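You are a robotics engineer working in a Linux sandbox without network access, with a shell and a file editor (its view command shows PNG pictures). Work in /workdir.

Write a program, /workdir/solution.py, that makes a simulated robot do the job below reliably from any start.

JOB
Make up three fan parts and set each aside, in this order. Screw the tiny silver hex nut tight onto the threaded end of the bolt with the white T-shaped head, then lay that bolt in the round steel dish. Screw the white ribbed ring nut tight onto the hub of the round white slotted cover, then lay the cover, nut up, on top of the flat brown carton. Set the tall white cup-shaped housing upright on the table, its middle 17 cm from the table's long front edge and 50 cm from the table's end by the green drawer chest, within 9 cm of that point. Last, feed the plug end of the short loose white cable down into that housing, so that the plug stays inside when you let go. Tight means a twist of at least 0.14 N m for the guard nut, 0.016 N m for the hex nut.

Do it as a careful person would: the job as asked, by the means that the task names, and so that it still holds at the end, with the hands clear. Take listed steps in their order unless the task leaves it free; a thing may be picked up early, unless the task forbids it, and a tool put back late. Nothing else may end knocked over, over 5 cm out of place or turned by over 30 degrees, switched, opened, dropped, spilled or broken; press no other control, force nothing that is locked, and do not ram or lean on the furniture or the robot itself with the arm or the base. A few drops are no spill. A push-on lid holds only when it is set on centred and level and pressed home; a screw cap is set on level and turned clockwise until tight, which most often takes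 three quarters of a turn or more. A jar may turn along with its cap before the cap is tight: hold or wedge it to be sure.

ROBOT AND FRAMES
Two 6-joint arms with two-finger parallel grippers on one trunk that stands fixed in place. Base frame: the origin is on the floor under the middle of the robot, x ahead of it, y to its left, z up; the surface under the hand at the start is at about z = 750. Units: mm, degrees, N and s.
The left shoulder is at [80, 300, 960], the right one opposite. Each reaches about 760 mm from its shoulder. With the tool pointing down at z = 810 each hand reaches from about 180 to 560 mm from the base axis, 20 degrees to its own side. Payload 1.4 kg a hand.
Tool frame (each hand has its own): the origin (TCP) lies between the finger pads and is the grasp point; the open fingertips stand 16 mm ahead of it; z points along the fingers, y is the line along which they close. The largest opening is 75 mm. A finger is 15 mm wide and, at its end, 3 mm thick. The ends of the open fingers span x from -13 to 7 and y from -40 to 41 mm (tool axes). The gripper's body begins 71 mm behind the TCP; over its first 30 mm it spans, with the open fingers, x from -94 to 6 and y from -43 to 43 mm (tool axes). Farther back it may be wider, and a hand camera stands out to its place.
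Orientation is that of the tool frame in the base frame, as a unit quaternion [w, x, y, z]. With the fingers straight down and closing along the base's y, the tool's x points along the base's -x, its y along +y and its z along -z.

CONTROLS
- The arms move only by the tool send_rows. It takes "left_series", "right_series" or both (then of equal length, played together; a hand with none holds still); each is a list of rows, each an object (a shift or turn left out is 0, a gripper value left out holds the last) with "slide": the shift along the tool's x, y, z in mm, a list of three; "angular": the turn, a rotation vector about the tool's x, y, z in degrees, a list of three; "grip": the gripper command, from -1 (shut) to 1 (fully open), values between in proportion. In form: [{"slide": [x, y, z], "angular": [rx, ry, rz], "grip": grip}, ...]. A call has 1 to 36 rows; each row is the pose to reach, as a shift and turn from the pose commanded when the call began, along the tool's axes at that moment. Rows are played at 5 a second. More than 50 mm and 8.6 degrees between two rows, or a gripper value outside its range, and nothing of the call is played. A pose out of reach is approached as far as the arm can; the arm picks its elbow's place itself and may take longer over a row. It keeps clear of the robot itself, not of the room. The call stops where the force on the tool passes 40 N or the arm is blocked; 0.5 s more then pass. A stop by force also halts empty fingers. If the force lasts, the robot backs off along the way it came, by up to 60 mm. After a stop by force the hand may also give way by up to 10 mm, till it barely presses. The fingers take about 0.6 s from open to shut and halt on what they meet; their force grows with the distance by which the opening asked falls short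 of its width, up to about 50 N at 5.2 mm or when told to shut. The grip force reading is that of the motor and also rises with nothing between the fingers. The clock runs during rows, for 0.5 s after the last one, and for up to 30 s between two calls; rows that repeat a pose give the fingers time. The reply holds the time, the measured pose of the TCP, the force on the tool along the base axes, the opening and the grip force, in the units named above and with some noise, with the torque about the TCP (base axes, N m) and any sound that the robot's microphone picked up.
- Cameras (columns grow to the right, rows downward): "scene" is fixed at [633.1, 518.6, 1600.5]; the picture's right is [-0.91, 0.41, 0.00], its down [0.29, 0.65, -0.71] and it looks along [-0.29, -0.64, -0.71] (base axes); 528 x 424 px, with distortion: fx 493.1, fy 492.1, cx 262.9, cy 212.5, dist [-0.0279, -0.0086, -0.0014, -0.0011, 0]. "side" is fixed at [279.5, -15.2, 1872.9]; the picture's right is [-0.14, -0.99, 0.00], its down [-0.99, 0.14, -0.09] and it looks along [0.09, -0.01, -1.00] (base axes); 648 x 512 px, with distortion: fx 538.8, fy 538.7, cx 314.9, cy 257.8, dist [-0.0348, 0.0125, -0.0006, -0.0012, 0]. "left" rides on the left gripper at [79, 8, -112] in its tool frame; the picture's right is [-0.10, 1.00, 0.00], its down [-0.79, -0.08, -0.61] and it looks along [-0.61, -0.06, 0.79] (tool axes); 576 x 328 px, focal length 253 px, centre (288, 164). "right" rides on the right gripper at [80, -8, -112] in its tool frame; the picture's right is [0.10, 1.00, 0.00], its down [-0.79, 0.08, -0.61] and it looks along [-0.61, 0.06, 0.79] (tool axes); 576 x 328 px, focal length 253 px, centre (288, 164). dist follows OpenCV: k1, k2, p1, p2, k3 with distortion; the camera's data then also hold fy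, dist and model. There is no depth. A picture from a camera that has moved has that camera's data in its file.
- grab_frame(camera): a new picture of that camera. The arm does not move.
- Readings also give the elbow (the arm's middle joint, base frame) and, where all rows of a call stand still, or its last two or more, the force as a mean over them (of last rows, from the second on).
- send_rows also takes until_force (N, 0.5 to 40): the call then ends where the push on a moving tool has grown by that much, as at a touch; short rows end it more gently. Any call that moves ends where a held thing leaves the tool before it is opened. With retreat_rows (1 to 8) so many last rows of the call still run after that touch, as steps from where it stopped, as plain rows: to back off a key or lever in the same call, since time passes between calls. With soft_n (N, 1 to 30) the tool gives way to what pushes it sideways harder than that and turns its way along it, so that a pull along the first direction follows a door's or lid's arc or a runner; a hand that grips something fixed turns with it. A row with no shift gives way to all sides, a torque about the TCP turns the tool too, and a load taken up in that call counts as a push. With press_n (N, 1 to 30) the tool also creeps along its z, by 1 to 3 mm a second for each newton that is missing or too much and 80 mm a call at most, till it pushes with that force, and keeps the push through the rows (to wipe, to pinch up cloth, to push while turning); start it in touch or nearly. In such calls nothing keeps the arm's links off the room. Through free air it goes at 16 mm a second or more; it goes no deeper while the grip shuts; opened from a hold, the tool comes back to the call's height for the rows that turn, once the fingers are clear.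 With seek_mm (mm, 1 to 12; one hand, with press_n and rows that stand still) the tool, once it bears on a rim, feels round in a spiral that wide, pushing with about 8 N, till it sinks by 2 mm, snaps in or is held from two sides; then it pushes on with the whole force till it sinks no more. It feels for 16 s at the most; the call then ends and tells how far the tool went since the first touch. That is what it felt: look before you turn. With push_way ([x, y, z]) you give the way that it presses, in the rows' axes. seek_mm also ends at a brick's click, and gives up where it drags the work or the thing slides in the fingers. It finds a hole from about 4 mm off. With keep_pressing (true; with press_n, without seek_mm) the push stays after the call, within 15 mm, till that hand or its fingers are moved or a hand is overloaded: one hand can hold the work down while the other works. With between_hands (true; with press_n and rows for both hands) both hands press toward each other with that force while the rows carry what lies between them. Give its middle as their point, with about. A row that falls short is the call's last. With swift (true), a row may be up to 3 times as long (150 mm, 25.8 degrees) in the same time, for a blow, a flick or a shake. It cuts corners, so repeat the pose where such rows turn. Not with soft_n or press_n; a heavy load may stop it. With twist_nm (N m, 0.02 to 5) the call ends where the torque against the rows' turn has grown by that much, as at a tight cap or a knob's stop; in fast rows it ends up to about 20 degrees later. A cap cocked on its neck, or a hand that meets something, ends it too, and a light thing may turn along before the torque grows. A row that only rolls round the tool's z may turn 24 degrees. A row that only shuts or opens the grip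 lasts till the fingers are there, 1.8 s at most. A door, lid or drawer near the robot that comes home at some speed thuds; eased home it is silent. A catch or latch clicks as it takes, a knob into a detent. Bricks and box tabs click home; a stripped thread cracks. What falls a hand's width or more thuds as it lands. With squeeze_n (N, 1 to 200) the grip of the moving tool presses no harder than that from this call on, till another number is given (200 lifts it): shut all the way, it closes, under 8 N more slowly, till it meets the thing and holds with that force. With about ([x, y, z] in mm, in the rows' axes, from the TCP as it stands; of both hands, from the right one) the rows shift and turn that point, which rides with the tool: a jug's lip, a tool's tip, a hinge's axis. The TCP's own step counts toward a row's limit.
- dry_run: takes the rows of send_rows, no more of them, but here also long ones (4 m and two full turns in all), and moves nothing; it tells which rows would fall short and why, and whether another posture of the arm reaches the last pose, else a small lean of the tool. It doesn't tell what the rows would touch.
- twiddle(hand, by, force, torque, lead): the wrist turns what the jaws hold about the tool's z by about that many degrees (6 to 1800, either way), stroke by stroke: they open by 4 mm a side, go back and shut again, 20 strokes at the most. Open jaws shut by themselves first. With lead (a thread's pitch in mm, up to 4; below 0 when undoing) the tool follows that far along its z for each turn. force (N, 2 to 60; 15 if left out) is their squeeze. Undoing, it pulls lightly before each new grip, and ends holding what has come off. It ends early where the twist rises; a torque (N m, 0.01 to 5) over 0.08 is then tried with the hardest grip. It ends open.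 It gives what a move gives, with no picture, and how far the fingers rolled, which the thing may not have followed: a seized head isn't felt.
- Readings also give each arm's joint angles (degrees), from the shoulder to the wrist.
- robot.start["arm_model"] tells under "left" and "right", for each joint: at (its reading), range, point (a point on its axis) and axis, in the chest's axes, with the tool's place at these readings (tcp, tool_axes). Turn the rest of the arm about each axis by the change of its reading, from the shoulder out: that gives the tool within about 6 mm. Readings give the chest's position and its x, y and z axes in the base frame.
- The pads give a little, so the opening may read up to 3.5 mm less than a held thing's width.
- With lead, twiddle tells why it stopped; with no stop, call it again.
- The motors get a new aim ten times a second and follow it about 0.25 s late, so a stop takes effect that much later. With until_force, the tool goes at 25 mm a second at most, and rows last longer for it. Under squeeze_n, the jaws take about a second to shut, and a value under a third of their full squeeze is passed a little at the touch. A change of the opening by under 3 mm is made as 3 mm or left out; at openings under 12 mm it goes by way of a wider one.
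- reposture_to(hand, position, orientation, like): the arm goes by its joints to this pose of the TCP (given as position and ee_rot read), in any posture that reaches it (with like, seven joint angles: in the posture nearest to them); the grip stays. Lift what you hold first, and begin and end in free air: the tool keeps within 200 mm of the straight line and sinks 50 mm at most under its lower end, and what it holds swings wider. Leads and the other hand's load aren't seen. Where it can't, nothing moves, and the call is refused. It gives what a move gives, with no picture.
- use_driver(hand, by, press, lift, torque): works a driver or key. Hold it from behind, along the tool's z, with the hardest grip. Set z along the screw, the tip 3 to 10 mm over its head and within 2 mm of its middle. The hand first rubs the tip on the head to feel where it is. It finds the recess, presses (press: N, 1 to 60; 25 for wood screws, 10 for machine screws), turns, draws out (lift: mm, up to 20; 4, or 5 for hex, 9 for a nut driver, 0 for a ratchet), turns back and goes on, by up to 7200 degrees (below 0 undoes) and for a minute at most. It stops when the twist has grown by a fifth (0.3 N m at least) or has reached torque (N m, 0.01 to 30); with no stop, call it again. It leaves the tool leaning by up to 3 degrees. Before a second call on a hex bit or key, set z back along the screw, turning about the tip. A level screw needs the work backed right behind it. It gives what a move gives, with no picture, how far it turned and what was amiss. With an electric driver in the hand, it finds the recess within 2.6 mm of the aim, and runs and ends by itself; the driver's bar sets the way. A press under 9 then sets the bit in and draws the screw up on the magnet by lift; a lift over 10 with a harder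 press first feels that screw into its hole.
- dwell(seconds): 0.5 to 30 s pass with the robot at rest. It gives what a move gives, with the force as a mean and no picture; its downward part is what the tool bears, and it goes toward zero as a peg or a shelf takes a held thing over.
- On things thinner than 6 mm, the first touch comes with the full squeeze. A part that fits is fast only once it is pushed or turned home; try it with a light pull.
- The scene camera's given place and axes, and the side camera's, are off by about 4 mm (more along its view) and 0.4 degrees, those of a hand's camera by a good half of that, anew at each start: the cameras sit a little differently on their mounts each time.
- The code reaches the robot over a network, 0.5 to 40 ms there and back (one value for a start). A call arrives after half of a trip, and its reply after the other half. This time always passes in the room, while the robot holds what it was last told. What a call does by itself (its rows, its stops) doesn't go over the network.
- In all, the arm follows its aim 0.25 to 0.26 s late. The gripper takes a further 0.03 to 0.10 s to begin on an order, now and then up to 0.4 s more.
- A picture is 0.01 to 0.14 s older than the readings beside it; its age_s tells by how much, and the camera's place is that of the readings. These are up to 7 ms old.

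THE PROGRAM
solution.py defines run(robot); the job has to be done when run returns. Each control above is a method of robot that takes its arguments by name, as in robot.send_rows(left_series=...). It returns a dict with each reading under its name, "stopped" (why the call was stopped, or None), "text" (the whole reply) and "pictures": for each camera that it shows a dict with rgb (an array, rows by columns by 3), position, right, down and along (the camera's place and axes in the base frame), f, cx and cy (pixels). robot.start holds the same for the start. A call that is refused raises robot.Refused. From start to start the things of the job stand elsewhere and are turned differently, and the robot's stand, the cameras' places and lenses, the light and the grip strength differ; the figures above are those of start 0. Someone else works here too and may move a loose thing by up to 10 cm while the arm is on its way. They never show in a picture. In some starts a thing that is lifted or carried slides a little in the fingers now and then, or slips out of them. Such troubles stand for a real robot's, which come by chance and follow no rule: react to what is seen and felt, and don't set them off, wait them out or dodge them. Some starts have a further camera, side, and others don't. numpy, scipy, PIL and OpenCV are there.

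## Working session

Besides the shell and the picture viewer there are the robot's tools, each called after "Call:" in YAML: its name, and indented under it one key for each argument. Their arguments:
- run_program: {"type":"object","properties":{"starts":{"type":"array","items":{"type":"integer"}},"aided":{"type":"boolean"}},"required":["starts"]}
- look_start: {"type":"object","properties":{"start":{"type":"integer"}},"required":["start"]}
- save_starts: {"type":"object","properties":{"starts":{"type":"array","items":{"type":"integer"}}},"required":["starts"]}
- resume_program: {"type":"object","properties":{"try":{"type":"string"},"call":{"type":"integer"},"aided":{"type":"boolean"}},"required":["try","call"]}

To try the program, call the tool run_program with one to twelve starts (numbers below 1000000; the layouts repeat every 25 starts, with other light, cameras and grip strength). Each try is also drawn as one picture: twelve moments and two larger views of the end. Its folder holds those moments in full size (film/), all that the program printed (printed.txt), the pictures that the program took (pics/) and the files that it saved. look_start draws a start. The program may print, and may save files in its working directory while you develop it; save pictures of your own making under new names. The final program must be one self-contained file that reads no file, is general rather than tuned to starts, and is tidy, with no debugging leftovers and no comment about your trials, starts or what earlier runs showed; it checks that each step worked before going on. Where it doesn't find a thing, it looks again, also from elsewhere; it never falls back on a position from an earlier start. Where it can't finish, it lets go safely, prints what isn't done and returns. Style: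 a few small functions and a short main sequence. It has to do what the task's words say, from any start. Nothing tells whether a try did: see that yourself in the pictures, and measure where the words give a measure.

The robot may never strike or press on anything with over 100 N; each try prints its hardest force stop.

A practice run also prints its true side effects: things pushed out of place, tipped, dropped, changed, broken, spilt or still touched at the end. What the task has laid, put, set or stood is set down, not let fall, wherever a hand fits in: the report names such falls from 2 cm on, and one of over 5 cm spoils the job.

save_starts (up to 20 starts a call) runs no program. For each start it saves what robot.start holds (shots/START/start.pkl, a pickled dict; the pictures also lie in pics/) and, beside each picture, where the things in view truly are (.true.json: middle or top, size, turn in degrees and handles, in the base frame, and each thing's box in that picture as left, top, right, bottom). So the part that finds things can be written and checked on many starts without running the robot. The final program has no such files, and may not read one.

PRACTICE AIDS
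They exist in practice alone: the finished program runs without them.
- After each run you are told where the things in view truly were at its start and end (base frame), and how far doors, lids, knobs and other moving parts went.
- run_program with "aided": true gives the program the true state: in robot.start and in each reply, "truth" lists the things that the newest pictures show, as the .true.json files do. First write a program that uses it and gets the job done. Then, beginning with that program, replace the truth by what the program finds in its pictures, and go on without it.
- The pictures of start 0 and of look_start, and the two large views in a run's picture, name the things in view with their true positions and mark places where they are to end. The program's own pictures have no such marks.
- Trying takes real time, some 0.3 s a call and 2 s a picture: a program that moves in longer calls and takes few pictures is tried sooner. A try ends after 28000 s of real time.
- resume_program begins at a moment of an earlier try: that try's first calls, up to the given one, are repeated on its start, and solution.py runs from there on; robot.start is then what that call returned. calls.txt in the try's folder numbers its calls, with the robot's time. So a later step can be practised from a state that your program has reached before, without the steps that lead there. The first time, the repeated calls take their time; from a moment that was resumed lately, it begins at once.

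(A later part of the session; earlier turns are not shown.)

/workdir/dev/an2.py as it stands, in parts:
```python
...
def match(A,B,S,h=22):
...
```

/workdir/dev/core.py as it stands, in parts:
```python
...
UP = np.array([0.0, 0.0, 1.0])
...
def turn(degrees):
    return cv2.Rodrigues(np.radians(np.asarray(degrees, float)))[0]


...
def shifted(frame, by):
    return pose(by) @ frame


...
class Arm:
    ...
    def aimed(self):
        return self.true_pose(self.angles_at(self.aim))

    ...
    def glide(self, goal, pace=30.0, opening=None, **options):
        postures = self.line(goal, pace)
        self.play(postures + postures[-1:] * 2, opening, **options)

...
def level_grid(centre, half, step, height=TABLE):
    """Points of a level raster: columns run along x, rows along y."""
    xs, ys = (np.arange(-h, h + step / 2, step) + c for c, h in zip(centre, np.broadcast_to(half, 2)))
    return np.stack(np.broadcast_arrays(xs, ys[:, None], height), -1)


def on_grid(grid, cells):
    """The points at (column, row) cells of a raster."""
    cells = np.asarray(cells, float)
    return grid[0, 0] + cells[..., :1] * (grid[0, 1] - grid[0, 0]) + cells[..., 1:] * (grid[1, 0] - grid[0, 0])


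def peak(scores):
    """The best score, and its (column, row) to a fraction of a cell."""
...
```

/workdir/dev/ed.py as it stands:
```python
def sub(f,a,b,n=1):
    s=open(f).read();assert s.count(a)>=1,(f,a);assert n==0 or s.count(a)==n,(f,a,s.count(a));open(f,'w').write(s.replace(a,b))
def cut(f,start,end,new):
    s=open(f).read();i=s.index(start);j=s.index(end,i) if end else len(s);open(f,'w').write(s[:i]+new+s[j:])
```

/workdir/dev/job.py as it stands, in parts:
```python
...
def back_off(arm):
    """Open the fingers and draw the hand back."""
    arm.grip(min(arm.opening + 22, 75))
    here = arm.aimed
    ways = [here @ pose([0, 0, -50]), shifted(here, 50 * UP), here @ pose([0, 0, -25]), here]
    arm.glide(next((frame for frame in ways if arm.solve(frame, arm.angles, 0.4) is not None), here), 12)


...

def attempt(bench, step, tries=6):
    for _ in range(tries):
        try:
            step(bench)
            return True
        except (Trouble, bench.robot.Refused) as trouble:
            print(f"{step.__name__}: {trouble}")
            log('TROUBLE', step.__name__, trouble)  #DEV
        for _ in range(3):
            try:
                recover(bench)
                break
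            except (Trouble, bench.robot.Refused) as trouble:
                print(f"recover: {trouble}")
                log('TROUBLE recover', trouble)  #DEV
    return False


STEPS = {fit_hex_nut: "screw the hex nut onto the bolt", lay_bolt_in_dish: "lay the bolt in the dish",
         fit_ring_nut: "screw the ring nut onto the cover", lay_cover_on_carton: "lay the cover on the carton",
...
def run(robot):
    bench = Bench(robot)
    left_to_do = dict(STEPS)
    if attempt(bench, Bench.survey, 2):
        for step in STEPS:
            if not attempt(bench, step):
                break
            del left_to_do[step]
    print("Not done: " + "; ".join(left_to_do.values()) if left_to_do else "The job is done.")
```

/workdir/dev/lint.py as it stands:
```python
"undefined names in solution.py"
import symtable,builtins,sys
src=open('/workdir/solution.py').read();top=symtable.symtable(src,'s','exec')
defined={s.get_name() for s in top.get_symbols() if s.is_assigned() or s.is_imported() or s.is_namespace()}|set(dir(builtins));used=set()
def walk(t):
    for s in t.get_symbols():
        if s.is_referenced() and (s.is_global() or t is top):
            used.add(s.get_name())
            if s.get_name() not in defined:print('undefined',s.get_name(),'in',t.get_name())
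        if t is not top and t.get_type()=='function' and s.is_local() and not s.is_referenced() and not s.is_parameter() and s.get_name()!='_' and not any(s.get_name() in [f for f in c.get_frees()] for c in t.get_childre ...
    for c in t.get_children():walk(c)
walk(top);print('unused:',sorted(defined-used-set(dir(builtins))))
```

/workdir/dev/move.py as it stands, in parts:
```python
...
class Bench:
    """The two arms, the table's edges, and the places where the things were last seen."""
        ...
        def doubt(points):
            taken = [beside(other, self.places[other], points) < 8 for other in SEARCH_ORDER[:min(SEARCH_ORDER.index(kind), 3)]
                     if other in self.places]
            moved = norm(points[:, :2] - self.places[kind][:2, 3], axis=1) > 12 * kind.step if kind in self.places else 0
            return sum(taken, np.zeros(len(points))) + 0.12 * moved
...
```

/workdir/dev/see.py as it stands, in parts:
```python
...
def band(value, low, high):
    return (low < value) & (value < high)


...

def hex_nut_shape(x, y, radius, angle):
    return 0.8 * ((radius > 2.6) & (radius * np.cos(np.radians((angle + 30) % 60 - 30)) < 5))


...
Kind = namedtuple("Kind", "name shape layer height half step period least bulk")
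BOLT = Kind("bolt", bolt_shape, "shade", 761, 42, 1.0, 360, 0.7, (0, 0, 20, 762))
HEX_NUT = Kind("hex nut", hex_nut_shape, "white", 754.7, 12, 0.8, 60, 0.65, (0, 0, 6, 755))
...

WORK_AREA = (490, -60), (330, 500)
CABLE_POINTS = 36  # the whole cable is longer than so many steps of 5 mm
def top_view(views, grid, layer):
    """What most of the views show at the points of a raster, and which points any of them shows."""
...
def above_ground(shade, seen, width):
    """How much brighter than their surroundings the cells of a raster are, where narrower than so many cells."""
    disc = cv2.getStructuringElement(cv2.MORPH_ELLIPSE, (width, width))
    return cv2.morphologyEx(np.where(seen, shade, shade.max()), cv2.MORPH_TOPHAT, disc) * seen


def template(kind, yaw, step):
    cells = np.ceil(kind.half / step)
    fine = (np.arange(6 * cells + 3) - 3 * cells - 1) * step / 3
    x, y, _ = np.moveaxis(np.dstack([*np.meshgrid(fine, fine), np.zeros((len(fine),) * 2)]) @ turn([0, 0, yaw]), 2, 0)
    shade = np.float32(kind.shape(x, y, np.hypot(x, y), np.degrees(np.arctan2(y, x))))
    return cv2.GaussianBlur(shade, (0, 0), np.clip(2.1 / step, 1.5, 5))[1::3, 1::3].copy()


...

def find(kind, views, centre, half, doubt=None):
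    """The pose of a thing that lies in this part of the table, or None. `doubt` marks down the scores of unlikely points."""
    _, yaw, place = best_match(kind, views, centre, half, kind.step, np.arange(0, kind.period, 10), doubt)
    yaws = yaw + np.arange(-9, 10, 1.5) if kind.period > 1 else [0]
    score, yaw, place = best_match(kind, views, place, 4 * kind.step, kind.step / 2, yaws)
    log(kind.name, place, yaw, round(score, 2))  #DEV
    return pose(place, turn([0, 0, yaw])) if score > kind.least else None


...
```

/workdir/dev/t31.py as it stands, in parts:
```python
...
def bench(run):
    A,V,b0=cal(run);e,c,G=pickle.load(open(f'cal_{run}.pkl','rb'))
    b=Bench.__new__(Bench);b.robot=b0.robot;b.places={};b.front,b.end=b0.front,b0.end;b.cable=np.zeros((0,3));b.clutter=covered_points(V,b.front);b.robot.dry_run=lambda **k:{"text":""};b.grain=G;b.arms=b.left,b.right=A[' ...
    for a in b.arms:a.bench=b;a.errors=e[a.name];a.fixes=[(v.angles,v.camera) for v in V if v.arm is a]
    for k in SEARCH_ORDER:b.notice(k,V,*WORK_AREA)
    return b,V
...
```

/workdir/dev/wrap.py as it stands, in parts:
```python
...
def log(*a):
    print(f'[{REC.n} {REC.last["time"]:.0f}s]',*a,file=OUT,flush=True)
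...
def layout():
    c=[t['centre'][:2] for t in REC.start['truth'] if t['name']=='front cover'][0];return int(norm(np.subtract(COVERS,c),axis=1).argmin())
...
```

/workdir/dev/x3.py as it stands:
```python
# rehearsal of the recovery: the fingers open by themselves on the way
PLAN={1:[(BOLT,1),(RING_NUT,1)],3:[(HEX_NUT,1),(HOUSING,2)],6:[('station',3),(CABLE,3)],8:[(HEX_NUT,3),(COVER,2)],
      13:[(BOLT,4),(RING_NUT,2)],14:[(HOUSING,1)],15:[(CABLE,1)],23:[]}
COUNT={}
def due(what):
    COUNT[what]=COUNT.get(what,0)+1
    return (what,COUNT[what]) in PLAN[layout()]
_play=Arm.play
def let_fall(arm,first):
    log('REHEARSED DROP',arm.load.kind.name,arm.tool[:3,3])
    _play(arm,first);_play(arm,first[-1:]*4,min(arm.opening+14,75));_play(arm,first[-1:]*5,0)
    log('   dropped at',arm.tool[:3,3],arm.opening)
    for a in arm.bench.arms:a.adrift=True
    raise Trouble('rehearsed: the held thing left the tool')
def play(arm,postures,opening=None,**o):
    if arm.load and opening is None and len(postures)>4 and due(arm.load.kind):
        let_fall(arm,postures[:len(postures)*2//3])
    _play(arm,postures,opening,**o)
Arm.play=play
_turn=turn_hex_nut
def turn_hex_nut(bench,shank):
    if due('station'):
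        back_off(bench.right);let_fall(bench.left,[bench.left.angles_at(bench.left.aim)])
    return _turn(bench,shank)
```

```bash
cd /workdir/dev; for f in core see move job; do cp $f.py ${f}_v5.py; done; cat > e_11.py <<'EOF'
from ed import *
cut('see.py','def template(kind, yaw, step):','def find(kind, views','''def template(shape, half, yaw, step):
    cells = np.ceil(half / step)
    fine = (np.arange(6 * cells + 3) - 3 * cells - 1) * step / 3
    x, y, _ = np.moveaxis(np.dstack([*np.meshgrid(fine, fine), np.zeros((len(fine),) * 2)]) @ turn([0, 0, yaw]), 2, 0)
    shade = np.float32(shape(x, y, np.hypot(x, y), np.degrees(np.arctan2(y, x))))
    return cv2.GaussianBlur(shade, (0, 0), np.clip(2.1 / step, 1.5, 5))[1::3, 1::3].copy()


def likeness(image, seen, pattern, window):
    """How well each place of a raster matches a pattern within a window, counting only what is seen."""
    def sums(values, weights):
        return cv2.matchTemplate(values, weights * window, cv2.TM_CCORR)
    count = np.maximum(sums(seen, 1), 1)
    mean = sums(image, 1) / count
    spread = np.maximum(sums(image ** 2, 1) - count * mean ** 2, 1e-4 * window.sum())
    total, energy = sums(seen, pattern), sums(seen, pattern ** 2)
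    common, own = sums(image, pattern) - mean * total, np.maximum(energy - total ** 2 / count, 1e-2)
    shown = np.minimum(count / window.sum() + 0.2, energy / (pattern ** 2 * window).sum())
    return common / np.sqrt(own * spread) * np.clip(common / own / 0.3, 0, 1) * np.clip(shown / 0.7, 0, 1)


def best_match(kind, views, centre, half, step, yaws, doubt=None):
    """Score, yaw and place of the best likeness to a shape. A bolt has to match by its head and by its shank."""
    grid = level_grid(centre[:2], np.add(half, kind.half), step, kind.height)
    image, seen = top_view(views, grid, kind.layer)
    if kind is BOLT:
        image = np.minimum(np.expm1(above_ground(image, seen, int(30 / step) + 1)) / 2, 1)
    matches, border = [], int(np.ceil(kind.half / step))
    inner = grid[border:-border, border:-border]
    penalty = np.float32(doubt(inner.reshape(-1, 3)).reshape(inner.shape[:2]) if doubt else 0)
    for yaw in yaws:
        pattern = template(kind.shape, kind.half, yaw, step)
        windows = [template(part, kind.half, yaw, step) for part in BOLT_PARTS] if kind is BOLT else [np.ones_like(pattern)]
        scores = [np.maximum(likeness(image, seen, pattern, window), 1e-3) for window in windows]
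        score, cell = peak(1 / np.mean(np.reciprocal(scores), 0) - penalty)
        matches.append((score, yaw, on_grid(inner, cell)))
    return max(matches, key=lambda match: match[0])


''')
sub('see.py','''def hex_nut_shape(''','''def around_bolt_head(x, y, radius, angle):
    return (abs(y) < 25) & band(x, -14, 15)


def around_bolt_shank(x, y, radius, angle):
    return (abs(y) < 10) & band(x, 12, 43)


def hex_nut_shape(''')
sub('see.py','''WORK_AREA = (490''','''BOLT_PARTS = around_bolt_head, around_bolt_shank
WORK_AREA = (490''')
sub('see.py','761, 42, 1.0, 360, 0.7,','761, 42, 1.0, 360, 0.72,')
EOF
python3 e_11.py; cat t21.py | head -30; cat > t50.py <<'EOF'
import pickle,numpy as np,cv2,sys,time
def load(see):
    g={};exec(open('core.py').read()+open(see).read(),g);g['log']=lambda *a:g.__setitem__('last',a);return g
G=[load('see_v5.py'),load('see.py')]
D=pickle.load(open('bolt_views.pkl','rb'))
for tag,o,im,seen,gr,p in D:
    def tv(views,grid,layer):
        m=np.float32(grid[...,:2]-o[:2]);s=cv2.remap(np.float32(seen),m,None,cv2.INTER_LINEAR)>.99
        return cv2.remap(np.float32(im),m,None,cv2.INTER_LINEAR)*s,np.float32(s)
    out=[]
    for g in G:
        g['top_view']=tv;t=time.time();g['find'](g['BOLT'],[],p,60);_,pl,yaw,sc=g['last'];out.append(f'{(pl-p)[:2].round(1)} {yaw:6.1f} {sc:.2f} {time.time()-t:.1f}s')
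    print(f'{tag:26}',*[f'{s:>34}' for s in out],flush=True)
EOF
python3 t50.py
```

```text
from off import *
g=load('core,see,move,job');globals().update(g)
def cal(run):
    A,V=replay_views(g,run,74);V=V[6:];f=f'/workdir/dev/cal_{run}.pkl'
    if not os.path.exists(f):
        G=calibrate(list(A.values()),V);pickle.dump(({n:a.errors for n,a in A.items()},[v.camera for v in V],G),open(f,'wb'))
    e,c,G=pickle.load(open(f,'rb'))
    for v,k in zip(V,c):v.camera=k
    b=A['left'].bench;b.front,b.end=table_corner(V)
    return A,V,b
if __name__=='__main__':
    A,V,b=cal('024_start9');ims=[]
    for fr in(b.front,0):
        b.front=fr;im,seen=top_view(V,level_grid((270,-310),(100,130),.5,754),'white');ims.append(np.dstack([np.uint8(im*255+60*(1-seen))]*3))
        find(PLUG,V,(251,-361),30)
    cv2.imwrite('/workdir/v/b.png',np.hstack(ims))
032_start138 survey                [ 0. -0.]  267.0 0.96 0.3s       [-0.6  0.2]  267.0 0.93 0.8s
032_start138 76                  [ 0.7 -0. ]  271.5 0.95 0.3s         [0.9 0.4]  270.0 0.90 0.7s
032_start138 116                 [-1.6 -1.7]   15.5 0.54 0.3s       [-1.8 -3.2]   18.5 0.84 0.7s
032_start138 119                 [-0.  -0.2]   20.0 0.57 0.3s       [ 0.2 -1.4]   23.0 0.89 0.7s
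032_start138 122                 [ 0.9 -1.1]   20.0 0.53 0.3s       [ 0.3 -2.6]   23.0 0.80 0.8s
032_start138 124                 [ 0.6 -0.6]   20.0 0.55 0.3s       [ 0.7 -1.3]   21.5 0.89 0.8s
032_start138 137                 [ 0.2 -1. ]   27.0 0.73 0.3s       [-0.5 -0.8]   27.0 0.85 0.8s
032_start138 140                 [-0.3  0.2]   20.0 0.59 0.3s       [-0.1 -1. ]   23.0 0.89 0.8s
032_start138 143                 [ 1.9 -1.5]   24.5 0.79 0.3s       [ 1.2 -1.2]   23.0 0.84 0.8s
032_start138 146                 [30.7 23.2]  165.5 0.42 0.3s     [ 64.  -36.5]  311.0 0.49 0.8s
032_start138 search147           [ 1.  -1.8]   14.5 0.62 0.3s       [ 1.1 -3.4]   17.0 0.89 0.8s
032_start138 search200           [ 0.7 -1.6]   13.0 0.58 0.3s       [ 0.9 -3.6]   17.0 0.88 0.8s
032_start133 survey                [ 0. -0.]  265.5 0.94 0.3s       [-0.6  0. ]  265.5 0.91 0.8s
032_start133 76                  [ 0.3 -1.5]  270.0 0.74 0.3s       [ 0.6 -0.8]  268.5 0.90 0.8s
032_start131 survey              [ 0.1 -0. ]  265.5 0.94 0.3s       [-0.6  0. ]  265.5 0.92 0.8s
032_start131 76                  [ 1.5 -1.2]  270.0 0.91 0.3s       [ 1.4 -0.3]  270.0 0.89 0.8s
032_start131 90                  [ 2.1 -0.9]  320.0 0.78 0.3s         [2.  0.8]  318.5 0.88 0.8s
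032_start131 153                 [ 0.2 -1.2]  137.0 0.95 0.3s       [-0.1 -1.3]  137.0 0.91 0.8s
032_start131 155                 [ 0.9 -0.3]  137.0 0.96 0.3s       [ 0.8 -0.3]  137.0 0.93 0.8s
032_start131 170                 [ 0.9 -0.9]  244.0 0.81 0.3s       [-0.1 -1.9]  244.5 0.79 0.8s
032_start131 341                 [ 0.3 -1. ]  313.0 0.90 0.3s       [-1.1 -1. ]  314.5 0.93 0.8s
032_start131 388                 [ 0.8 -0.3]   30.0 0.91 0.3s       [ 0.3 -1. ]   31.5 0.89 0.8s
032_start128 survey                [-0. -0.]  265.5 0.95 0.3s       [-0.9  0.1]  267.0 0.93 0.7s
032_start128 76                  [ 0.9 -0.4]  270.0 0.95 0.3s       [ 1.3 -0.1]  268.5 0.90 0.8s
031_start134 survey              [ 0.1 -0. ]  267.0 0.95 0.3s       [-0.5  0.3]  267.0 0.92 0.8s
031_start134 76                  [ 0.8 -0.1]  271.5 0.94 0.3s         [1.  0.4]  270.0 0.87 0.7s
031_start127 survey                  [0. 0.]  265.5 0.96 0.3s       [-0.4  0.3]  265.5 0.92 0.8s
031_start127 76                    [0.7 0.1]  270.0 0.95 0.3s         [0.6 0.3]  270.0 0.89 0.7s
030_start107 survey              [-0.   0.1]  267.0 0.86 0.3s       [-0.3  0.8]  267.0 0.93 0.7s
030_start107 76                    [0.2 0.4]  271.5 0.94 0.3s       [-0.   0.8]  271.5 0.88 0.7s
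030_start119 survey                [-0. -0.]  265.5 0.95 0.3s       [-0.6  0.2]  265.5 0.92 0.7s
030_start119 76                  [ 0.9 -0.4]  270.0 0.96 0.3s         [0.9 0. ]  270.0 0.92 0.7s
028_start122 survey              [-0.2 -0. ]  268.5 0.96 0.3s       [-0.8  0.2]  268.5 0.91 0.7s
028_start122 76                    [0.3 0.2]  271.5 0.94 0.3s         [0.6 0.7]  270.0 0.88 0.7s
028_start111 survey                [ 0. -0.]  267.0 0.96 0.3s       [-0.1  0.2]  265.5 0.94 0.7s
028_start111 76                  [ 0.8 -0.3]  270.0 0.96 0.3s         [0.6 0.1]  270.0 0.89 0.7s
```

```bash
cd /workdir/dev; cat > e_12.py <<'EOF'
from ed import *
cut('job.py','def attempt(bench, step, tries=6):','STEPS = {','''def let_go(bench):
    """The last resort: lower what a hand still holds until it rests on something, and open the fingers."""
    for arm in bench.arms:
        if arm.load:
            drop = arm.aimed[2, 3] - arm.load.grasp[2, 3]
            succeeds(arm.glide, shifted(arm.aimed, -drop * UP), 5, until_force=20)
            arm.load = None
            succeeds(back_off, arm)


def succeeds(action, subject, *more, **options):
    """Whether an action gets through; if not, say why."""
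    try:
        action(subject, *more, **options)
        return True
    except (Trouble, Refused, ValueError, LookupError, cv2.error) as trouble:
        print(f"{action.__name__}: {trouble}")
        log('TROUBLE', action.__name__, repr(trouble))  #DEV
        return False


def attempt(bench, step, tries=6):
    for _ in range(tries):
        if succeeds(step, bench):
            return True
        any(succeeds(recover, bench) for _ in range(3))
    return False


''')
EOF
grep -n "Refused" *.py | grep -v "^e\|_v\|_old\|^t" ; cat wrap.py; cat build.py
```

```text
job.py:492:        except (Trouble, bench.robot.Refused) as trouble:
job.py:499:            except (Trouble, bench.robot.Refused) as trouble:
wrap.py:8:        s.Refused=getattr(robot,'Refused',Exception)

# ---- development wrapper: record / replay
import pickle, os, time, zlib, sys
np.set_printoptions(precision=2, suppress=True, linewidth=170)
class Rec:
    def __init__(s, robot, replay=None, upto=0):
        s.robot=robot; s.calls=[]; s.old=None; s.upto=upto; s.n=0
        s.Refused=getattr(robot,'Refused',Exception)
        if replay:
            s.start,s.old=pickle.load(open(replay,'rb'))
        else: s.start=robot.start
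        s.last=s.start; s.truth={}
    def __getattr__(s,name):
        def call(**kw):
            if s.old is not None and s.n<s.upto:
                n,k,d=s.old[s.n]
                assert n==name,('replay diverged',s.n,n,name)
            else:
                if s.robot is None: raise SystemExit('end of replay')
                d=getattr(s.robot,name)(**kw)
            s.n+=1; s.calls.append((name,kw,d))
            if 'time' in d: s.last=d
            for t in d.get('truth',[]) or []: s.truth[t['name']]=t
            return d
        return call
    def save(s): pickle.dump((s.start,s.calls),open('rec.pkl','wb'))
OUT=None; REC=None
def log(*a):
    print(f'[{REC.n} {REC.last["time"]:.0f}s]',*a,file=OUT,flush=True)
def tr(name):
    t=REC.truth.get(name)
    return None if t is None else (t.get('centre',t.get('top')),t.get('yaw'),t.get('tilt'))
COVERS=[[343.0, -184.0], [359.0, -120.0], [346.0, -174.0], [350.0, -72.0], [351.0, -208.0], [401.0, -139.0], [485.0, -273.0], [327.0, -238.0], [439.0, -122.0], [410.0, -181.0], [313.0, -215.0], [388.0, -142.0], [482.0, -225.0], [361.0, -186.0], [390.0, -73.0], [439.0, -209.0], [387.0, -105.0], [289.0, -118.0], [356.0, -192.0], [408.0, -130.0], [407.0, -111.0], [479.0, -155.0], [280.0, -222.0], [381.0, -221.0], [315.0, -144.0]]
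def layout():
    c=[t['centre'][:2] for t in REC.start['truth'] if t['name']=='front cover'][0];return int(norm(np.subtract(COVERS,c),axis=1).argmin())
_main=run
def run(robot):
    global OUT,REC
    OUT=open('out.txt','w') if robot is not None else sys.stdout
    REC=Rec(robot,*REPLAY)
    try: _main(REC)
    except Exception:
        import traceback;log(traceback.format_exc()[-1500:])
    finally:
        if robot is not None: REC.save()
import sys
# build.py part1,part2 [run upto]
parts=sys.argv[1].split(',')
rep=(f'/workdir/runs/{sys.argv[2]}/rec.pkl',int(sys.argv[3])) if len(sys.argv)>2 else ()
src='\n\n'.join(open(f'/workdir/dev/{p}.py').read() for p in parts)+f'\nREPLAY={rep!r}\n'+open('/workdir/dev/wrap.py').read()
open('/workdir/solution.py','w').write(src)
```

```bash
cd /workdir/dev; cat > e_12.py <<'EOF'
from ed import *
cut('job.py','def attempt(bench, step, tries=6):','STEPS = {','''def let_go(bench):
    """The last resort: lower what a hand still holds until it rests on something, and open the fingers."""
    for arm in bench.arms:
        if arm.load:
            height, arm.load = arm.aimed[2, 3] - arm.load.grasp[2, 3], None
            try:
                arm.glide(shifted(arm.aimed, -height * UP), 5)
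            finally:
                back_off(arm)


def succeeds(action, bench):
    """Whether an action gets through; if not, say why."""
    try:
        action(bench)
        return True
    except (Trouble, bench.robot.Refused, ValueError, LookupError, cv2.error) as trouble:
        print(f"{action.__name__}: {trouble}")
        log('TROUBLE', action.__name__, repr(trouble), '' if isinstance(trouble, Trouble) else __import__('traceback').format_exc()[-900:])  #DEV
        return False


def attempt(step, bench, tries=6):
    for _ in range(tries):
        if succeeds(step, bench):
            return True
        if not any(succeeds(remedy, bench) for remedy in (recover, recover, recover, let_go, let_go)):
            break
    return False


''')
sub('job.py','attempt(bench, Bench.survey, 2)','attempt(Bench.survey, bench, 2)')
sub('job.py','attempt(bench, step):','attempt(step, bench):')
sub('x3.py','PLAN[layout()]','PLAN.get(layout(),[])')
EOF
python3 e_12.py; python3 build.py core,see,move,job,x3; python3 lint.py; cat > t51.py <<'EOF'
from t31 import *
g['log']=lambda *a:print(*a)
b,V=bench('032_start138')
EOF
time python3 t51.py
```

```text
unused local grip in play
unused local errors in cameras
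unused local along in centre_line
unused local k in call
unused: ['os', 'time', 'zlib']
carton [383.96 187.92 800.  ] 0.0 0.91
housing [ 589.67 -217.07  898.  ] 205.5 0.6
cover [ 357.08 -185.87  762.  ] 0 0.9
dish [610.22   1.15 768.  ] 0 0.91
ring nut [430.45 -49.37 763.5 ] 0.0 0.86
bolt [350.14  56.41 761.  ] 267.0 0.93
hex nut [351.83 -69.04 754.7 ] 56.0 0.95
line 41 [ 401.71 -367.57  753.  ] [ 518.07 -220.65  753.  ] 11.1 [5.71 5.87]
real	0m13.237s
user	0m13.886s
sys	0m0.300s
```

Call:
run_program:
  starts: [153,163,164,156,152,154,155,157]
  aided: true

```text
start 153: the program ran to its end; ended at 1378 s after 595 calls; force stops 0; side effects: none; picture: runs/034_start153/film.png
truly, at the start (base frame, mm): wing bolt middle [410.0, 141.0, 755.0], turned 0.0 degrees; steel screw dish top [670.0, 100.0, 751.0], turned -90.0 degrees; front cover middle [350.0, -72.0, 765.0], turned 107.0 degrees; flat carton middle [450.0, 290.0, 775.0], turned 0.0 degrees; motor cowl middle [646.0, -122.0, 831.0], turned -150.0 degrees; table's front leaf top [410.0, 70.0, 750.0], turned -90.0 degrees; cable plug middle [322.0, -183.0, 756.0], turned -132.0 degrees; crank wheel middle [409.0, -432.0, 785.0], turned to 0.0 degrees (shut 0.0, open 360.0); pliers middle [401.0, 462.0, 758.0], turned 0.0 degrees; fan motor middle [413.0, -473.0, 789.0], turned -90.0 degrees; white cable middle [261.0, -248.0, 720.0]; white motor lead middle [380.0, -504.0, 762.0]; yellow motor lead middle [378.0, -503.0, 758.0]; red motor lead middle [388.0, -506.0, 758.0]; blue motor lead middle [380.0, -509.0, 754.0]; insulating tape middle [590.0, 410.0, 759.0], turned -90.0 degrees
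truly, at the end (base frame, mm): wing bolt middle [663.0, 100.0, 757.0], turned 69.0 degrees; steel screw dish top [670.0, 100.0, 751.0], turned -90.0 degrees; front cover middle [445.0, 286.0, 813.0], turned 6.0 degrees; flat carton middle [450.0, 290.0, 775.0], turned 0.0 degrees; motor cowl middle [455.0, 45.0, 831.0], turned -137.0 degrees; table's front leaf top [410.0, 70.0, 750.0], turned -90.0 degrees; cable plug middle [454.0, 69.0, 773.0], turned -68.0 degrees; crank wheel middle [409.0, -432.0, 785.0], turned to 0.0 degrees (shut 0.0, open 360.0); white motor lead middle [380.0, -504.0, 762.0]; yellow motor lead middle [378.0, -503.0, 758.0]; pliers middle [401.0, 462.0, 758.0], turned 0.0 degrees; blue motor lead middle [380.0, -509.0, 754.0]; fan motor middle [413.0, -473.0, 789.0], turned -90.0 degrees; guard nut middle [440.0, 286.0, 826.0], turned -168.0 degrees; motor shaft middle [450.0, -584.0, 789.0], turned to -0.1 degrees (shut 0.0, open 360.0); insulating tape middle [590.0, 410.0, 759.0], turned -90.0 degrees
truly, parts that move: crank wheel turns from 0 (shut) to 360 (open) degrees: 0 at the start, 0 to 0 on the way, 0 at the end; motor shaft turns from 0 (shut) to 360 (open) degrees: -0.1 at the start, -0.1 to -0.1 on the way, -0.1 at the end
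fit_hex_nut: rehearsed: the held thing left the tool
stand_housing: rehearsed: the held thing left the tool
The job is done.

start 163: the program ran to its end; ended at 830 s after 345 calls; force stops 0; side effects: wing bolt was dropped, not set down; wing bolt was let fall 10 cm into its place; picture: runs/034_start163/film.png
truly, at the start (base frame, mm): wing bolt middle [360.0, 41.0, 755.0], turned 0.0 degrees; steel screw dish top [620.0, 0.0, 751.0], turned -90.0 degrees; front cover middle [361.0, -186.0, 765.0], turned 157.0 degrees; flat carton middle [400.0, 190.0, 775.0], turned 0.0 degrees; motor cowl middle [596.0, -222.0, 831.0], turned -150.0 degrees; table's front leaf top [360.0, -30.0, 750.0], turned -90.0 degrees; cable plug middle [420.0, -360.0, 753.0], turned 52.0 degrees; pliers middle [351.0, 362.0, 758.0], turned 0.0 degrees; white cable middle [472.0, -276.0, 752.0]; insulating tape middle [540.0, 310.0, 759.0], turned -90.0 degrees; crank wheel middle [359.0, -532.0, 785.0], turned to 0.0 degrees (shut 0.0, open 360.0); hex nut middle [360.0, -70.0, 753.0], turned -90.0 degrees; paint brush middle [610.0, 405.0, 757.0], turned 7.0 degrees; guard nut middle [440.0, -50.0, 757.0], turned -90.0 degrees; fan motor middle [363.0, -573.0, 789.0], turned -90.0 degrees; white motor lead middle [330.0, -604.0, 762.0]
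truly, at the end (base frame, mm): wing bolt middle [344.0, -133.0, 763.0], turned 15.0 degrees; steel screw dish top [620.0, 0.0, 751.0], turned -90.0 degrees; front cover middle [361.0, -186.0, 765.0], turned 157.0 degrees; flat carton middle [400.0, 190.0, 775.0], turned 0.0 degrees; motor cowl middle [596.0, -222.0, 831.0], turned -150.0 degrees; table's front leaf top [360.0, -30.0, 750.0], turned -90.0 degrees; cable plug middle [420.0, -360.0, 753.0], turned 52.0 degrees; pliers middle [351.0, 362.0, 758.0], turned 0.0 degrees; crank wheel middle [359.0, -532.0, 785.0], turned to 0.0 degrees (shut 0.0, open 360.0); white motor lead middle [330.0, -604.0, 762.0]; fan motor middle [363.0, -573.0, 789.0], turned -90.0 degrees; yellow motor lead middle [328.0, -603.0, 758.0]; red motor lead middle [338.0, -606.0, 758.0]; blue motor lead middle [330.0, -609.0, 754.0]; white cable middle [472.0, -276.0, 752.0]; motor shaft middle [400.0, -684.0, 789.0], turned to -0.1 degrees (shut 0.0, open 360.0)
truly, parts that move: crank wheel turns from 0 (shut) to 360 (open) degrees: 0 at the start, 0 to 0 on the way, 0 at the end; motor shaft turns from 0 (shut) to 360 (open) degrees: -0.1 at the start, -0.1 to -0.1 on the way, -0.1 at the end
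fit_hex_nut: rehearsed: the held thing left the tool
fit_hex_nut: the bolt is not to be found
fit_hex_nut: the bolt is not to be found
fit_hex_nut: the bolt is not to be found
fit_hex_nut: the bolt is not to be found
fit_hex_nut: the bolt is not to be found
Not done: screw the hex nut onto the bolt; lay the bolt in the dish; screw the ring nut onto the cover; lay the cover on the carton; stand the housing at its place; feed the plug into the housing

start 164: the program ran to its end; ended at 1179 s after 515 calls; force stops 0; side effects: none; picture: runs/034_start164/film.png
truly, at the start (base frame, mm): wing bolt middle [360.0, 141.0, 755.0], turned 0.0 degrees; steel screw dish top [620.0, 100.0, 751.0], turned -90.0 degrees; front cover middle [390.0, -73.0, 765.0], turned -5.0 degrees; flat carton middle [400.0, 290.0, 775.0], turned 0.0 degrees; motor cowl middle [596.0, -122.0, 831.0], turned -150.0 degrees; table's front leaf top [360.0, 70.0, 750.0], turned -90.0 degrees; cable plug middle [279.0, -210.0, 753.0], turned 116.0 degrees; crank wheel middle [359.0, -432.0, 785.0], turned to 0.0 degrees (shut 0.0, open 360.0); fan motor middle [363.0, -473.0, 789.0], turned -90.0 degrees; pliers middle [351.0, 462.0, 758.0], turned 0.0 degrees; insulating tape middle [540.0, 410.0, 759.0], turned -90.0 degrees; white motor lead middle [330.0, -504.0, 762.0]; yellow motor lead middle [328.0, -503.0, 758.0]; white cable middle [226.0, -129.0, 743.0]; guard nut middle [440.0, 50.0, 757.0], turned -90.0 degrees; motor shaft middle [400.0, -584.0, 789.0], turned to -0.1 degrees (shut 0.0, open 360.0)
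truly, at the end (base frame, mm): wing bolt middle [612.0, 101.0, 757.0], turned 69.0 degrees; steel screw dish top [620.0, 100.0, 751.0], turned -90.0 degrees; front cover middle [392.0, 284.0, 814.0], turned -62.0 degrees; flat carton middle [400.0, 290.0, 775.0], turned 0.0 degrees; motor cowl middle [410.0, 39.0, 831.0], turned -130.0 degrees; table's front leaf top [360.0, 70.0, 750.0], turned -90.0 degrees; cable plug middle [416.0, 67.0, 774.0], turned 17.0 degrees; crank wheel middle [359.0, -432.0, 785.0], turned to 0.0 degrees (shut 0.0, open 360.0); white motor lead middle [330.0, -504.0, 762.0]; yellow motor lead middle [328.0, -503.0, 758.0]; blue motor lead middle [330.0, -509.0, 754.0]; fan motor middle [363.0, -473.0, 789.0], turned -90.0 degrees; pliers middle [351.0, 462.0, 758.0], turned 0.0 degrees; guard nut middle [390.0, 289.0, 827.0], turned -106.0 degrees; motor shaft middle [400.0, -584.0, 789.0], turned to -0.1 degrees (shut 0.0, open 360.0); insulating tape middle [540.0, 410.0, 759.0], turned -90.0 degrees
truly, parts that move: crank wheel turns from 0 (shut) to 360 (open) degrees: 0 at the start, 0 to 0 on the way, 0 at the end; motor shaft turns from 0 (shut) to 360 (open) degrees: -0.1 at the start, -0.1 to -0.1 on the way, -0.1 at the end
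stand_housing: rehearsed: the held thing left the tool
The job is done.

start 156: the program ran to its end; ended at 1335 s after 598 calls; force stops 0; side effects: none; picture: runs/034_start156/film.png
truly, at the start (base frame, mm): wing bolt middle [460.0, -9.0, 755.0], turned 0.0 degrees; steel screw dish top [705.0, -108.0, 751.0], turned -91.0 degrees; front cover middle [485.0, -273.0, 765.0], turned -7.0 degrees; flat carton middle [500.0, 140.0, 775.0], turned 0.0 degrees; motor cowl middle [696.0, -272.0, 831.0], turned -150.0 degrees; table's front leaf top [460.0, -80.0, 750.0], turned -90.0 degrees; cable plug middle [407.0, -502.0, 753.0], turned 147.0 degrees; pliers middle [451.0, 312.0, 758.0], turned 0.0 degrees; white cable middle [320.0, -459.0, 743.0]; hex nut middle [460.0, -120.0, 753.0], turned -90.0 degrees; insulating tape middle [640.0, 260.0, 759.0], turned -90.0 degrees; guard nut middle [540.0, -100.0, 757.0], turned -90.0 degrees; crank wheel middle [459.0, -582.0, 785.0], turned to 0.0 degrees (shut 0.0, open 360.0); paint brush middle [710.0, 355.0, 757.0], turned 7.0 degrees; fan motor middle [463.0, -623.0, 789.0], turned -90.0 degrees; yellow motor lead middle [428.0, -653.0, 758.0]
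truly, at the end (base frame, mm): wing bolt middle [705.0, -104.0, 757.0], turned 105.0 degrees; steel screw dish top [705.0, -108.0, 751.0], turned -92.0 degrees; front cover middle [466.0, 134.0, 814.0], turned -79.0 degrees; flat carton middle [500.0, 140.0, 775.0], turned 0.0 degrees; motor cowl middle [500.0, -108.0, 831.0], turned -152.0 degrees; table's front leaf top [460.0, -80.0, 750.0], turned -90.0 degrees; cable plug middle [504.0, -128.0, 772.0], turned -160.0 degrees; pliers middle [451.0, 312.0, 758.0], turned 0.0 degrees; crank wheel middle [459.0, -582.0, 785.0], turned to 0.0 degrees (shut 0.0, open 360.0); white motor lead middle [430.0, -654.0, 762.0]; yellow motor lead middle [428.0, -653.0, 758.0]; red motor lead middle [438.0, -656.0, 758.0]; blue motor lead middle [430.0, -659.0, 754.0]; fan motor middle [463.0, -623.0, 789.0], turned -90.0 degrees; white cable middle [461.0, -138.0, 852.0]; guard nut middle [465.0, 140.0, 827.0], turned -104.0 degrees
truly, parts that move: crank wheel turns from 0 (shut) to 360 (open) degrees: 0 at the start, 0 to 0 on the way, 0 at the end; motor shaft turns from 0 (shut) to 360 (open) degrees: -0.1 at the start, -0.1 to -0.1 on the way, -0.1 at the end
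fit_hex_nut: rehearsed: the held thing left the tool
lay_cover_on_carton: stopped in row 6 (right hand): the held thing left the tool; the commanded pose is now the measured one
feed_cable: rehearsed: the held thing left the tool
The job is done.

start 152: the program ran to its end; ended at 597 s after 243 calls; force stops 0; side effects: none; picture: runs/034_start152/film.png
truly, at the start (base frame, mm): wing bolt middle [360.0, 41.0, 755.0], turned 0.0 degrees; steel screw dish top [620.0, 0.0, 751.0], turned -90.0 degrees; front cover middle [346.0, -174.0, 765.0], turned -155.0 degrees; flat carton middle [400.0, 190.0, 775.0], turned 0.0 degrees; motor cowl middle [596.0, -222.0, 831.0], turned -150.0 degrees; table's front leaf top [360.0, -30.0, 750.0], turned -90.0 degrees; cable plug middle [455.0, -260.0, 753.0], turned 102.0 degrees; white cable middle [387.0, -238.0, 754.0]; pliers middle [351.0, 362.0, 758.0], turned 0.0 degrees; insulating tape middle [540.0, 310.0, 759.0], turned -90.0 degrees; crank wheel middle [359.0, -532.0, 785.0], turned to 0.0 degrees (shut 0.0, open 360.0); hex nut middle [360.0, -70.0, 753.0], turned -90.0 degrees; paint brush middle [610.0, 405.0, 757.0], turned 7.0 degrees; guard nut middle [440.0, -50.0, 757.0], turned -90.0 degrees; fan motor middle [363.0, -573.0, 789.0], turned -90.0 degrees; swing knob middle [667.0, -489.0, 758.0], turned -113.0 degrees
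truly, at the end (base frame, mm): wing bolt middle [400.0, 33.0, 756.0], turned 52.0 degrees; steel screw dish top [620.0, 0.0, 751.0], turned -90.0 degrees; front cover middle [346.0, -174.0, 765.0], turned -155.0 degrees; flat carton middle [356.0, 166.0, 775.0], turned 1.0 degrees; motor cowl middle [596.0, -222.0, 831.0], turned -150.0 degrees; table's front leaf top [360.0, -30.0, 750.0], turned -90.0 degrees; cable plug middle [455.0, -260.0, 753.0], turned 102.0 degrees; pliers middle [351.0, 362.0, 758.0], turned 0.0 degrees; crank wheel middle [359.0, -532.0, 785.0], turned to 0.0 degrees (shut 0.0, open 360.0); white motor lead middle [330.0, -604.0, 762.0]; fan motor middle [363.0, -573.0, 789.0], turned -90.0 degrees; yellow motor lead middle [328.0, -603.0, 758.0]; blue motor lead middle [330.0, -609.0, 754.0]; white cable middle [387.0, -238.0, 754.0]; motor shaft middle [400.0, -684.0, 789.0], turned to -0.1 degrees (shut 0.0, open 360.0); insulating tape middle [540.0, 310.0, 759.0], turned -90.0 degrees
truly, parts that move: crank wheel turns from 0 (shut) to 360 (open) degrees: 0 at the start, 0 to 0 on the way, 0 at the end; motor shaft turns from 0 (shut) to 360 (open) degrees: -0.1 at the start, -0.1 to -0.1 on the way, -0.1 at the end
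fit_hex_nut: stopped in row 8 (right hand): the held thing left the tool; the commanded pose is now the measured one
fit_hex_nut: no arm can move the hex nut there
fit_hex_nut: no arm can move the hex nut there
fit_hex_nut: no arm can move the hex nut there
fit_hex_nut: no arm can move the hex nut there
fit_hex_nut: no arm can move the hex nut there
Not done: screw the hex nut onto the bolt; lay the bolt in the dish; screw the ring nut onto the cover; lay the cover on the carton; stand the housing at its place; feed the plug into the housing

start 154: the program ran to its end; ended at 590 s after 254 calls; force stops 0; side effects: none; picture: runs/034_start154/film.png
truly, at the start (base frame, mm): wing bolt middle [310.0, 41.0, 755.0], turned 0.0 degrees; steel screw dish top [570.0, 0.0, 751.0], turned -90.0 degrees; front cover middle [351.0, -208.0, 765.0], turned 89.0 degrees; flat carton middle [350.0, 190.0, 775.0], turned 0.0 degrees; motor cowl middle [546.0, -222.0, 831.0], turned -150.0 degrees; table's front leaf top [310.0, -30.0, 750.0], turned -90.0 degrees; cable plug middle [335.0, -356.0, 753.0], turned 74.0 degrees; white cable middle [392.0, -280.0, 752.0]; insulating tape middle [490.0, 310.0, 759.0], turned -90.0 degrees; pliers middle [301.0, 362.0, 758.0], turned 0.0 degrees; paint brush middle [560.0, 405.0, 757.0], turned 7.0 degrees; plate screw middle [562.0, -440.0, 752.0], turned -55.0 degrees; plate screw middle [559.0, -449.0, 752.0], turned 171.0 degrees; crank wheel middle [309.0, -532.0, 785.0], turned to 0.0 degrees (shut 0.0, open 360.0); hex nut middle [310.0, -70.0, 753.0], turned -90.0 degrees; guard nut middle [390.0, -50.0, 757.0], turned -90.0 degrees
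truly, at the end (base frame, mm): wing bolt middle [352.0, 20.0, 755.0], turned 45.0 degrees; steel screw dish top [570.0, 0.0, 751.0], turned -90.0 degrees; front cover middle [351.0, -208.0, 765.0], turned 89.0 degrees; flat carton middle [350.0, 190.0, 775.0], turned 0.0 degrees; motor cowl middle [546.0, -222.0, 831.0], turned -150.0 degrees; table's front leaf top [310.0, -30.0, 750.0], turned -90.0 degrees; cable plug middle [335.0, -356.0, 753.0], turned 74.0 degrees; crank wheel middle [309.0, -532.0, 785.0], turned to 0.0 degrees (shut 0.0, open 360.0); pliers middle [301.0, 362.0, 758.0], turned 0.0 degrees; fan motor middle [313.0, -573.0, 789.0], turned -90.0 degrees; white motor lead middle [280.0, -604.0, 762.0]; yellow motor lead middle [278.0, -603.0, 758.0]; red motor lead middle [288.0, -606.0, 758.0]; blue motor lead middle [280.0, -609.0, 754.0]; white cable middle [392.0, -280.0, 752.0]; motor shaft middle [350.0, -684.0, 789.0], turned to -0.1 degrees (shut 0.0, open 360.0)
truly, parts that move: crank wheel turns from 0 (shut) to 360 (open) degrees: 0 at the start, 0 to 0 on the way, 0 at the end; motor shaft turns from 0 (shut) to 360 (open) degrees: -0.1 at the start, -0.1 to -0.1 on the way, -0.1 at the end
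fit_hex_nut: stopped in row 2 (right hand): the held thing left the tool; the commanded pose is now the measured one
fit_hex_nut: no arm can move the hex nut there
fit_hex_nut: no arm can move the hex nut there
fit_hex_nut: no arm can move the hex nut there
fit_hex_nut: no arm can move the hex nut there
fit_hex_nut: no arm can move the hex nut there
Not done: screw the hex nut onto the bolt; lay the bolt in the dish; screw the ring nut onto the cover; lay the cover on the carton; stand the housing at its place; feed the plug into the housing

start 155: the program ran to its end; ended at 1076 s after 476 calls; force stops 0; side effects: none; picture: runs/034_start155/film.png
truly, at the start (base frame, mm): wing bolt middle [360.0, 91.0, 755.0], turned 0.0 degrees; steel screw dish top [620.0, 50.0, 751.0], turned -90.0 degrees; front cover middle [401.0, -139.0, 765.0], turned -110.0 degrees; flat carton middle [400.0, 240.0, 775.0], turned 0.0 degrees; motor cowl middle [596.0, -172.0, 831.0], turned -150.0 degrees; table's front leaf top [360.0, 20.0, 750.0], turned -90.0 degrees; cable plug middle [279.0, -165.0, 753.0], turned 116.0 degrees; pliers middle [351.0, 412.0, 758.0], turned 0.0 degrees; insulating tape middle [540.0, 360.0, 759.0], turned -90.0 degrees; crank wheel middle [359.0, -482.0, 785.0], turned to 0.0 degrees (shut 0.0, open 360.0); fan motor middle [363.0, -523.0, 789.0], turned -90.0 degrees; paint brush middle [610.0, 455.0, 757.0], turned 7.0 degrees; white cable middle [226.0, -84.0, 743.0]; swing knob middle [667.0, -439.0, 758.0], turned -113.0 degrees; guard nut middle [440.0, 0.0, 757.0], turned -90.0 degrees; motor shaft middle [400.0, -634.0, 789.0], turned to -0.1 degrees (shut 0.0, open 360.0)
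truly, at the end (base frame, mm): wing bolt middle [614.0, 53.0, 757.0], turned 66.0 degrees; steel screw dish top [620.0, 50.0, 751.0], turned -90.0 degrees; front cover middle [391.0, 234.0, 814.0], turned -119.0 degrees; flat carton middle [400.0, 240.0, 775.0], turned 0.0 degrees; motor cowl middle [413.0, -10.0, 831.0], turned -127.0 degrees; table's front leaf top [360.0, 20.0, 750.0], turned -90.0 degrees; cable plug middle [418.0, 14.0, 773.0], turned 24.0 degrees; crank wheel middle [359.0, -482.0, 785.0], turned to 0.0 degrees (shut 0.0, open 360.0); pliers middle [351.0, 412.0, 758.0], turned 0.0 degrees; white motor lead middle [330.0, -554.0, 762.0]; yellow motor lead middle [328.0, -553.0, 758.0]; fan motor middle [363.0, -523.0, 789.0], turned -90.0 degrees; blue motor lead middle [330.0, -559.0, 754.0]; guard nut middle [393.0, 238.0, 827.0], turned -157.0 degrees; motor shaft middle [400.0, -634.0, 789.0], turned to -0.1 degrees (shut 0.0, open 360.0); insulating tape middle [540.0, 360.0, 759.0], turned -90.0 degrees
truly, parts that move: crank wheel turns from 0 (shut) to 360 (open) degrees: 0 at the start, 0 to 0 on the way, 0 at the end; motor shaft turns from 0 (shut) to 360 (open) degrees: -0.1 at the start, -0.1 to -0.1 on the way, -0.1 at the end
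The job is done.

start 157: the program ran to its end; ended at 1026 s after 476 calls; force stops 0; side effects: none; picture: runs/034_start157/film.png
truly, at the start (base frame, mm): wing bolt middle [310.0, -9.0, 755.0], turned 0.0 degrees; steel screw dish top [570.0, -50.0, 751.0], turned -90.0 degrees; front cover middle [327.0, -238.0, 765.0], turned -132.0 degrees; flat carton middle [350.0, 140.0, 775.0], turned 0.0 degrees; motor cowl middle [546.0, -272.0, 831.0], turned -150.0 degrees; table's front leaf top [310.0, -80.0, 750.0], turned -90.0 degrees; cable plug middle [216.0, -423.0, 753.0], turned -85.0 degrees; insulating tape middle [490.0, 260.0, 759.0], turned -90.0 degrees; pliers middle [301.0, 312.0, 758.0], turned 0.0 degrees; paint brush middle [560.0, 355.0, 757.0], turned 7.0 degrees; guard nut middle [390.0, -100.0, 757.0], turned -90.0 degrees; hex nut middle [310.0, -120.0, 753.0], turned -90.0 degrees; plate screw middle [562.0, -490.0, 752.0], turned -55.0 degrees; plate screw middle [559.0, -499.0, 752.0], turned 171.0 degrees; white cable middle [235.0, -519.0, 752.0]; crank wheel middle [309.0, -582.0, 785.0], turned to 0.0 degrees (shut 0.0, open 360.0)
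truly, at the end (base frame, mm): wing bolt middle [564.0, -46.0, 758.0], turned 52.0 degrees; steel screw dish top [570.0, -50.0, 751.0], turned -90.0 degrees; front cover middle [306.0, 132.0, 814.0], turned -64.0 degrees; flat carton middle [350.0, 140.0, 775.0], turned 0.0 degrees; motor cowl middle [362.0, -107.0, 831.0], turned -135.0 degrees; table's front leaf top [310.0, -80.0, 750.0], turned -90.0 degrees; cable plug middle [366.0, -84.0, 773.0], turned 24.0 degrees; pliers middle [301.0, 312.0, 758.0], turned 0.0 degrees; crank wheel middle [309.0, -582.0, 785.0], turned to 0.0 degrees (shut 0.0, open 360.0); fan motor middle [313.0, -623.0, 789.0], turned -90.0 degrees; white motor lead middle [280.0, -654.0, 762.0]; yellow motor lead middle [278.0, -653.0, 758.0]; red motor lead middle [288.0, -656.0, 758.0]; blue motor lead middle [280.0, -659.0, 754.0]; guard nut middle [303.0, 136.0, 827.0], turned 21.0 degrees; insulating tape middle [490.0, 260.0, 759.0], turned -90.0 degrees
truly, parts that move: crank wheel turns from 0 (shut) to 360 (open) degrees: 0 at the start, 0 to 0 on the way, 0 at the end; motor shaft turns from 0 (shut) to 360 (open) degrees: -0.1 at the start, -0.1 to -0.1 on the way, -0.1 at the end
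The job is done.
```

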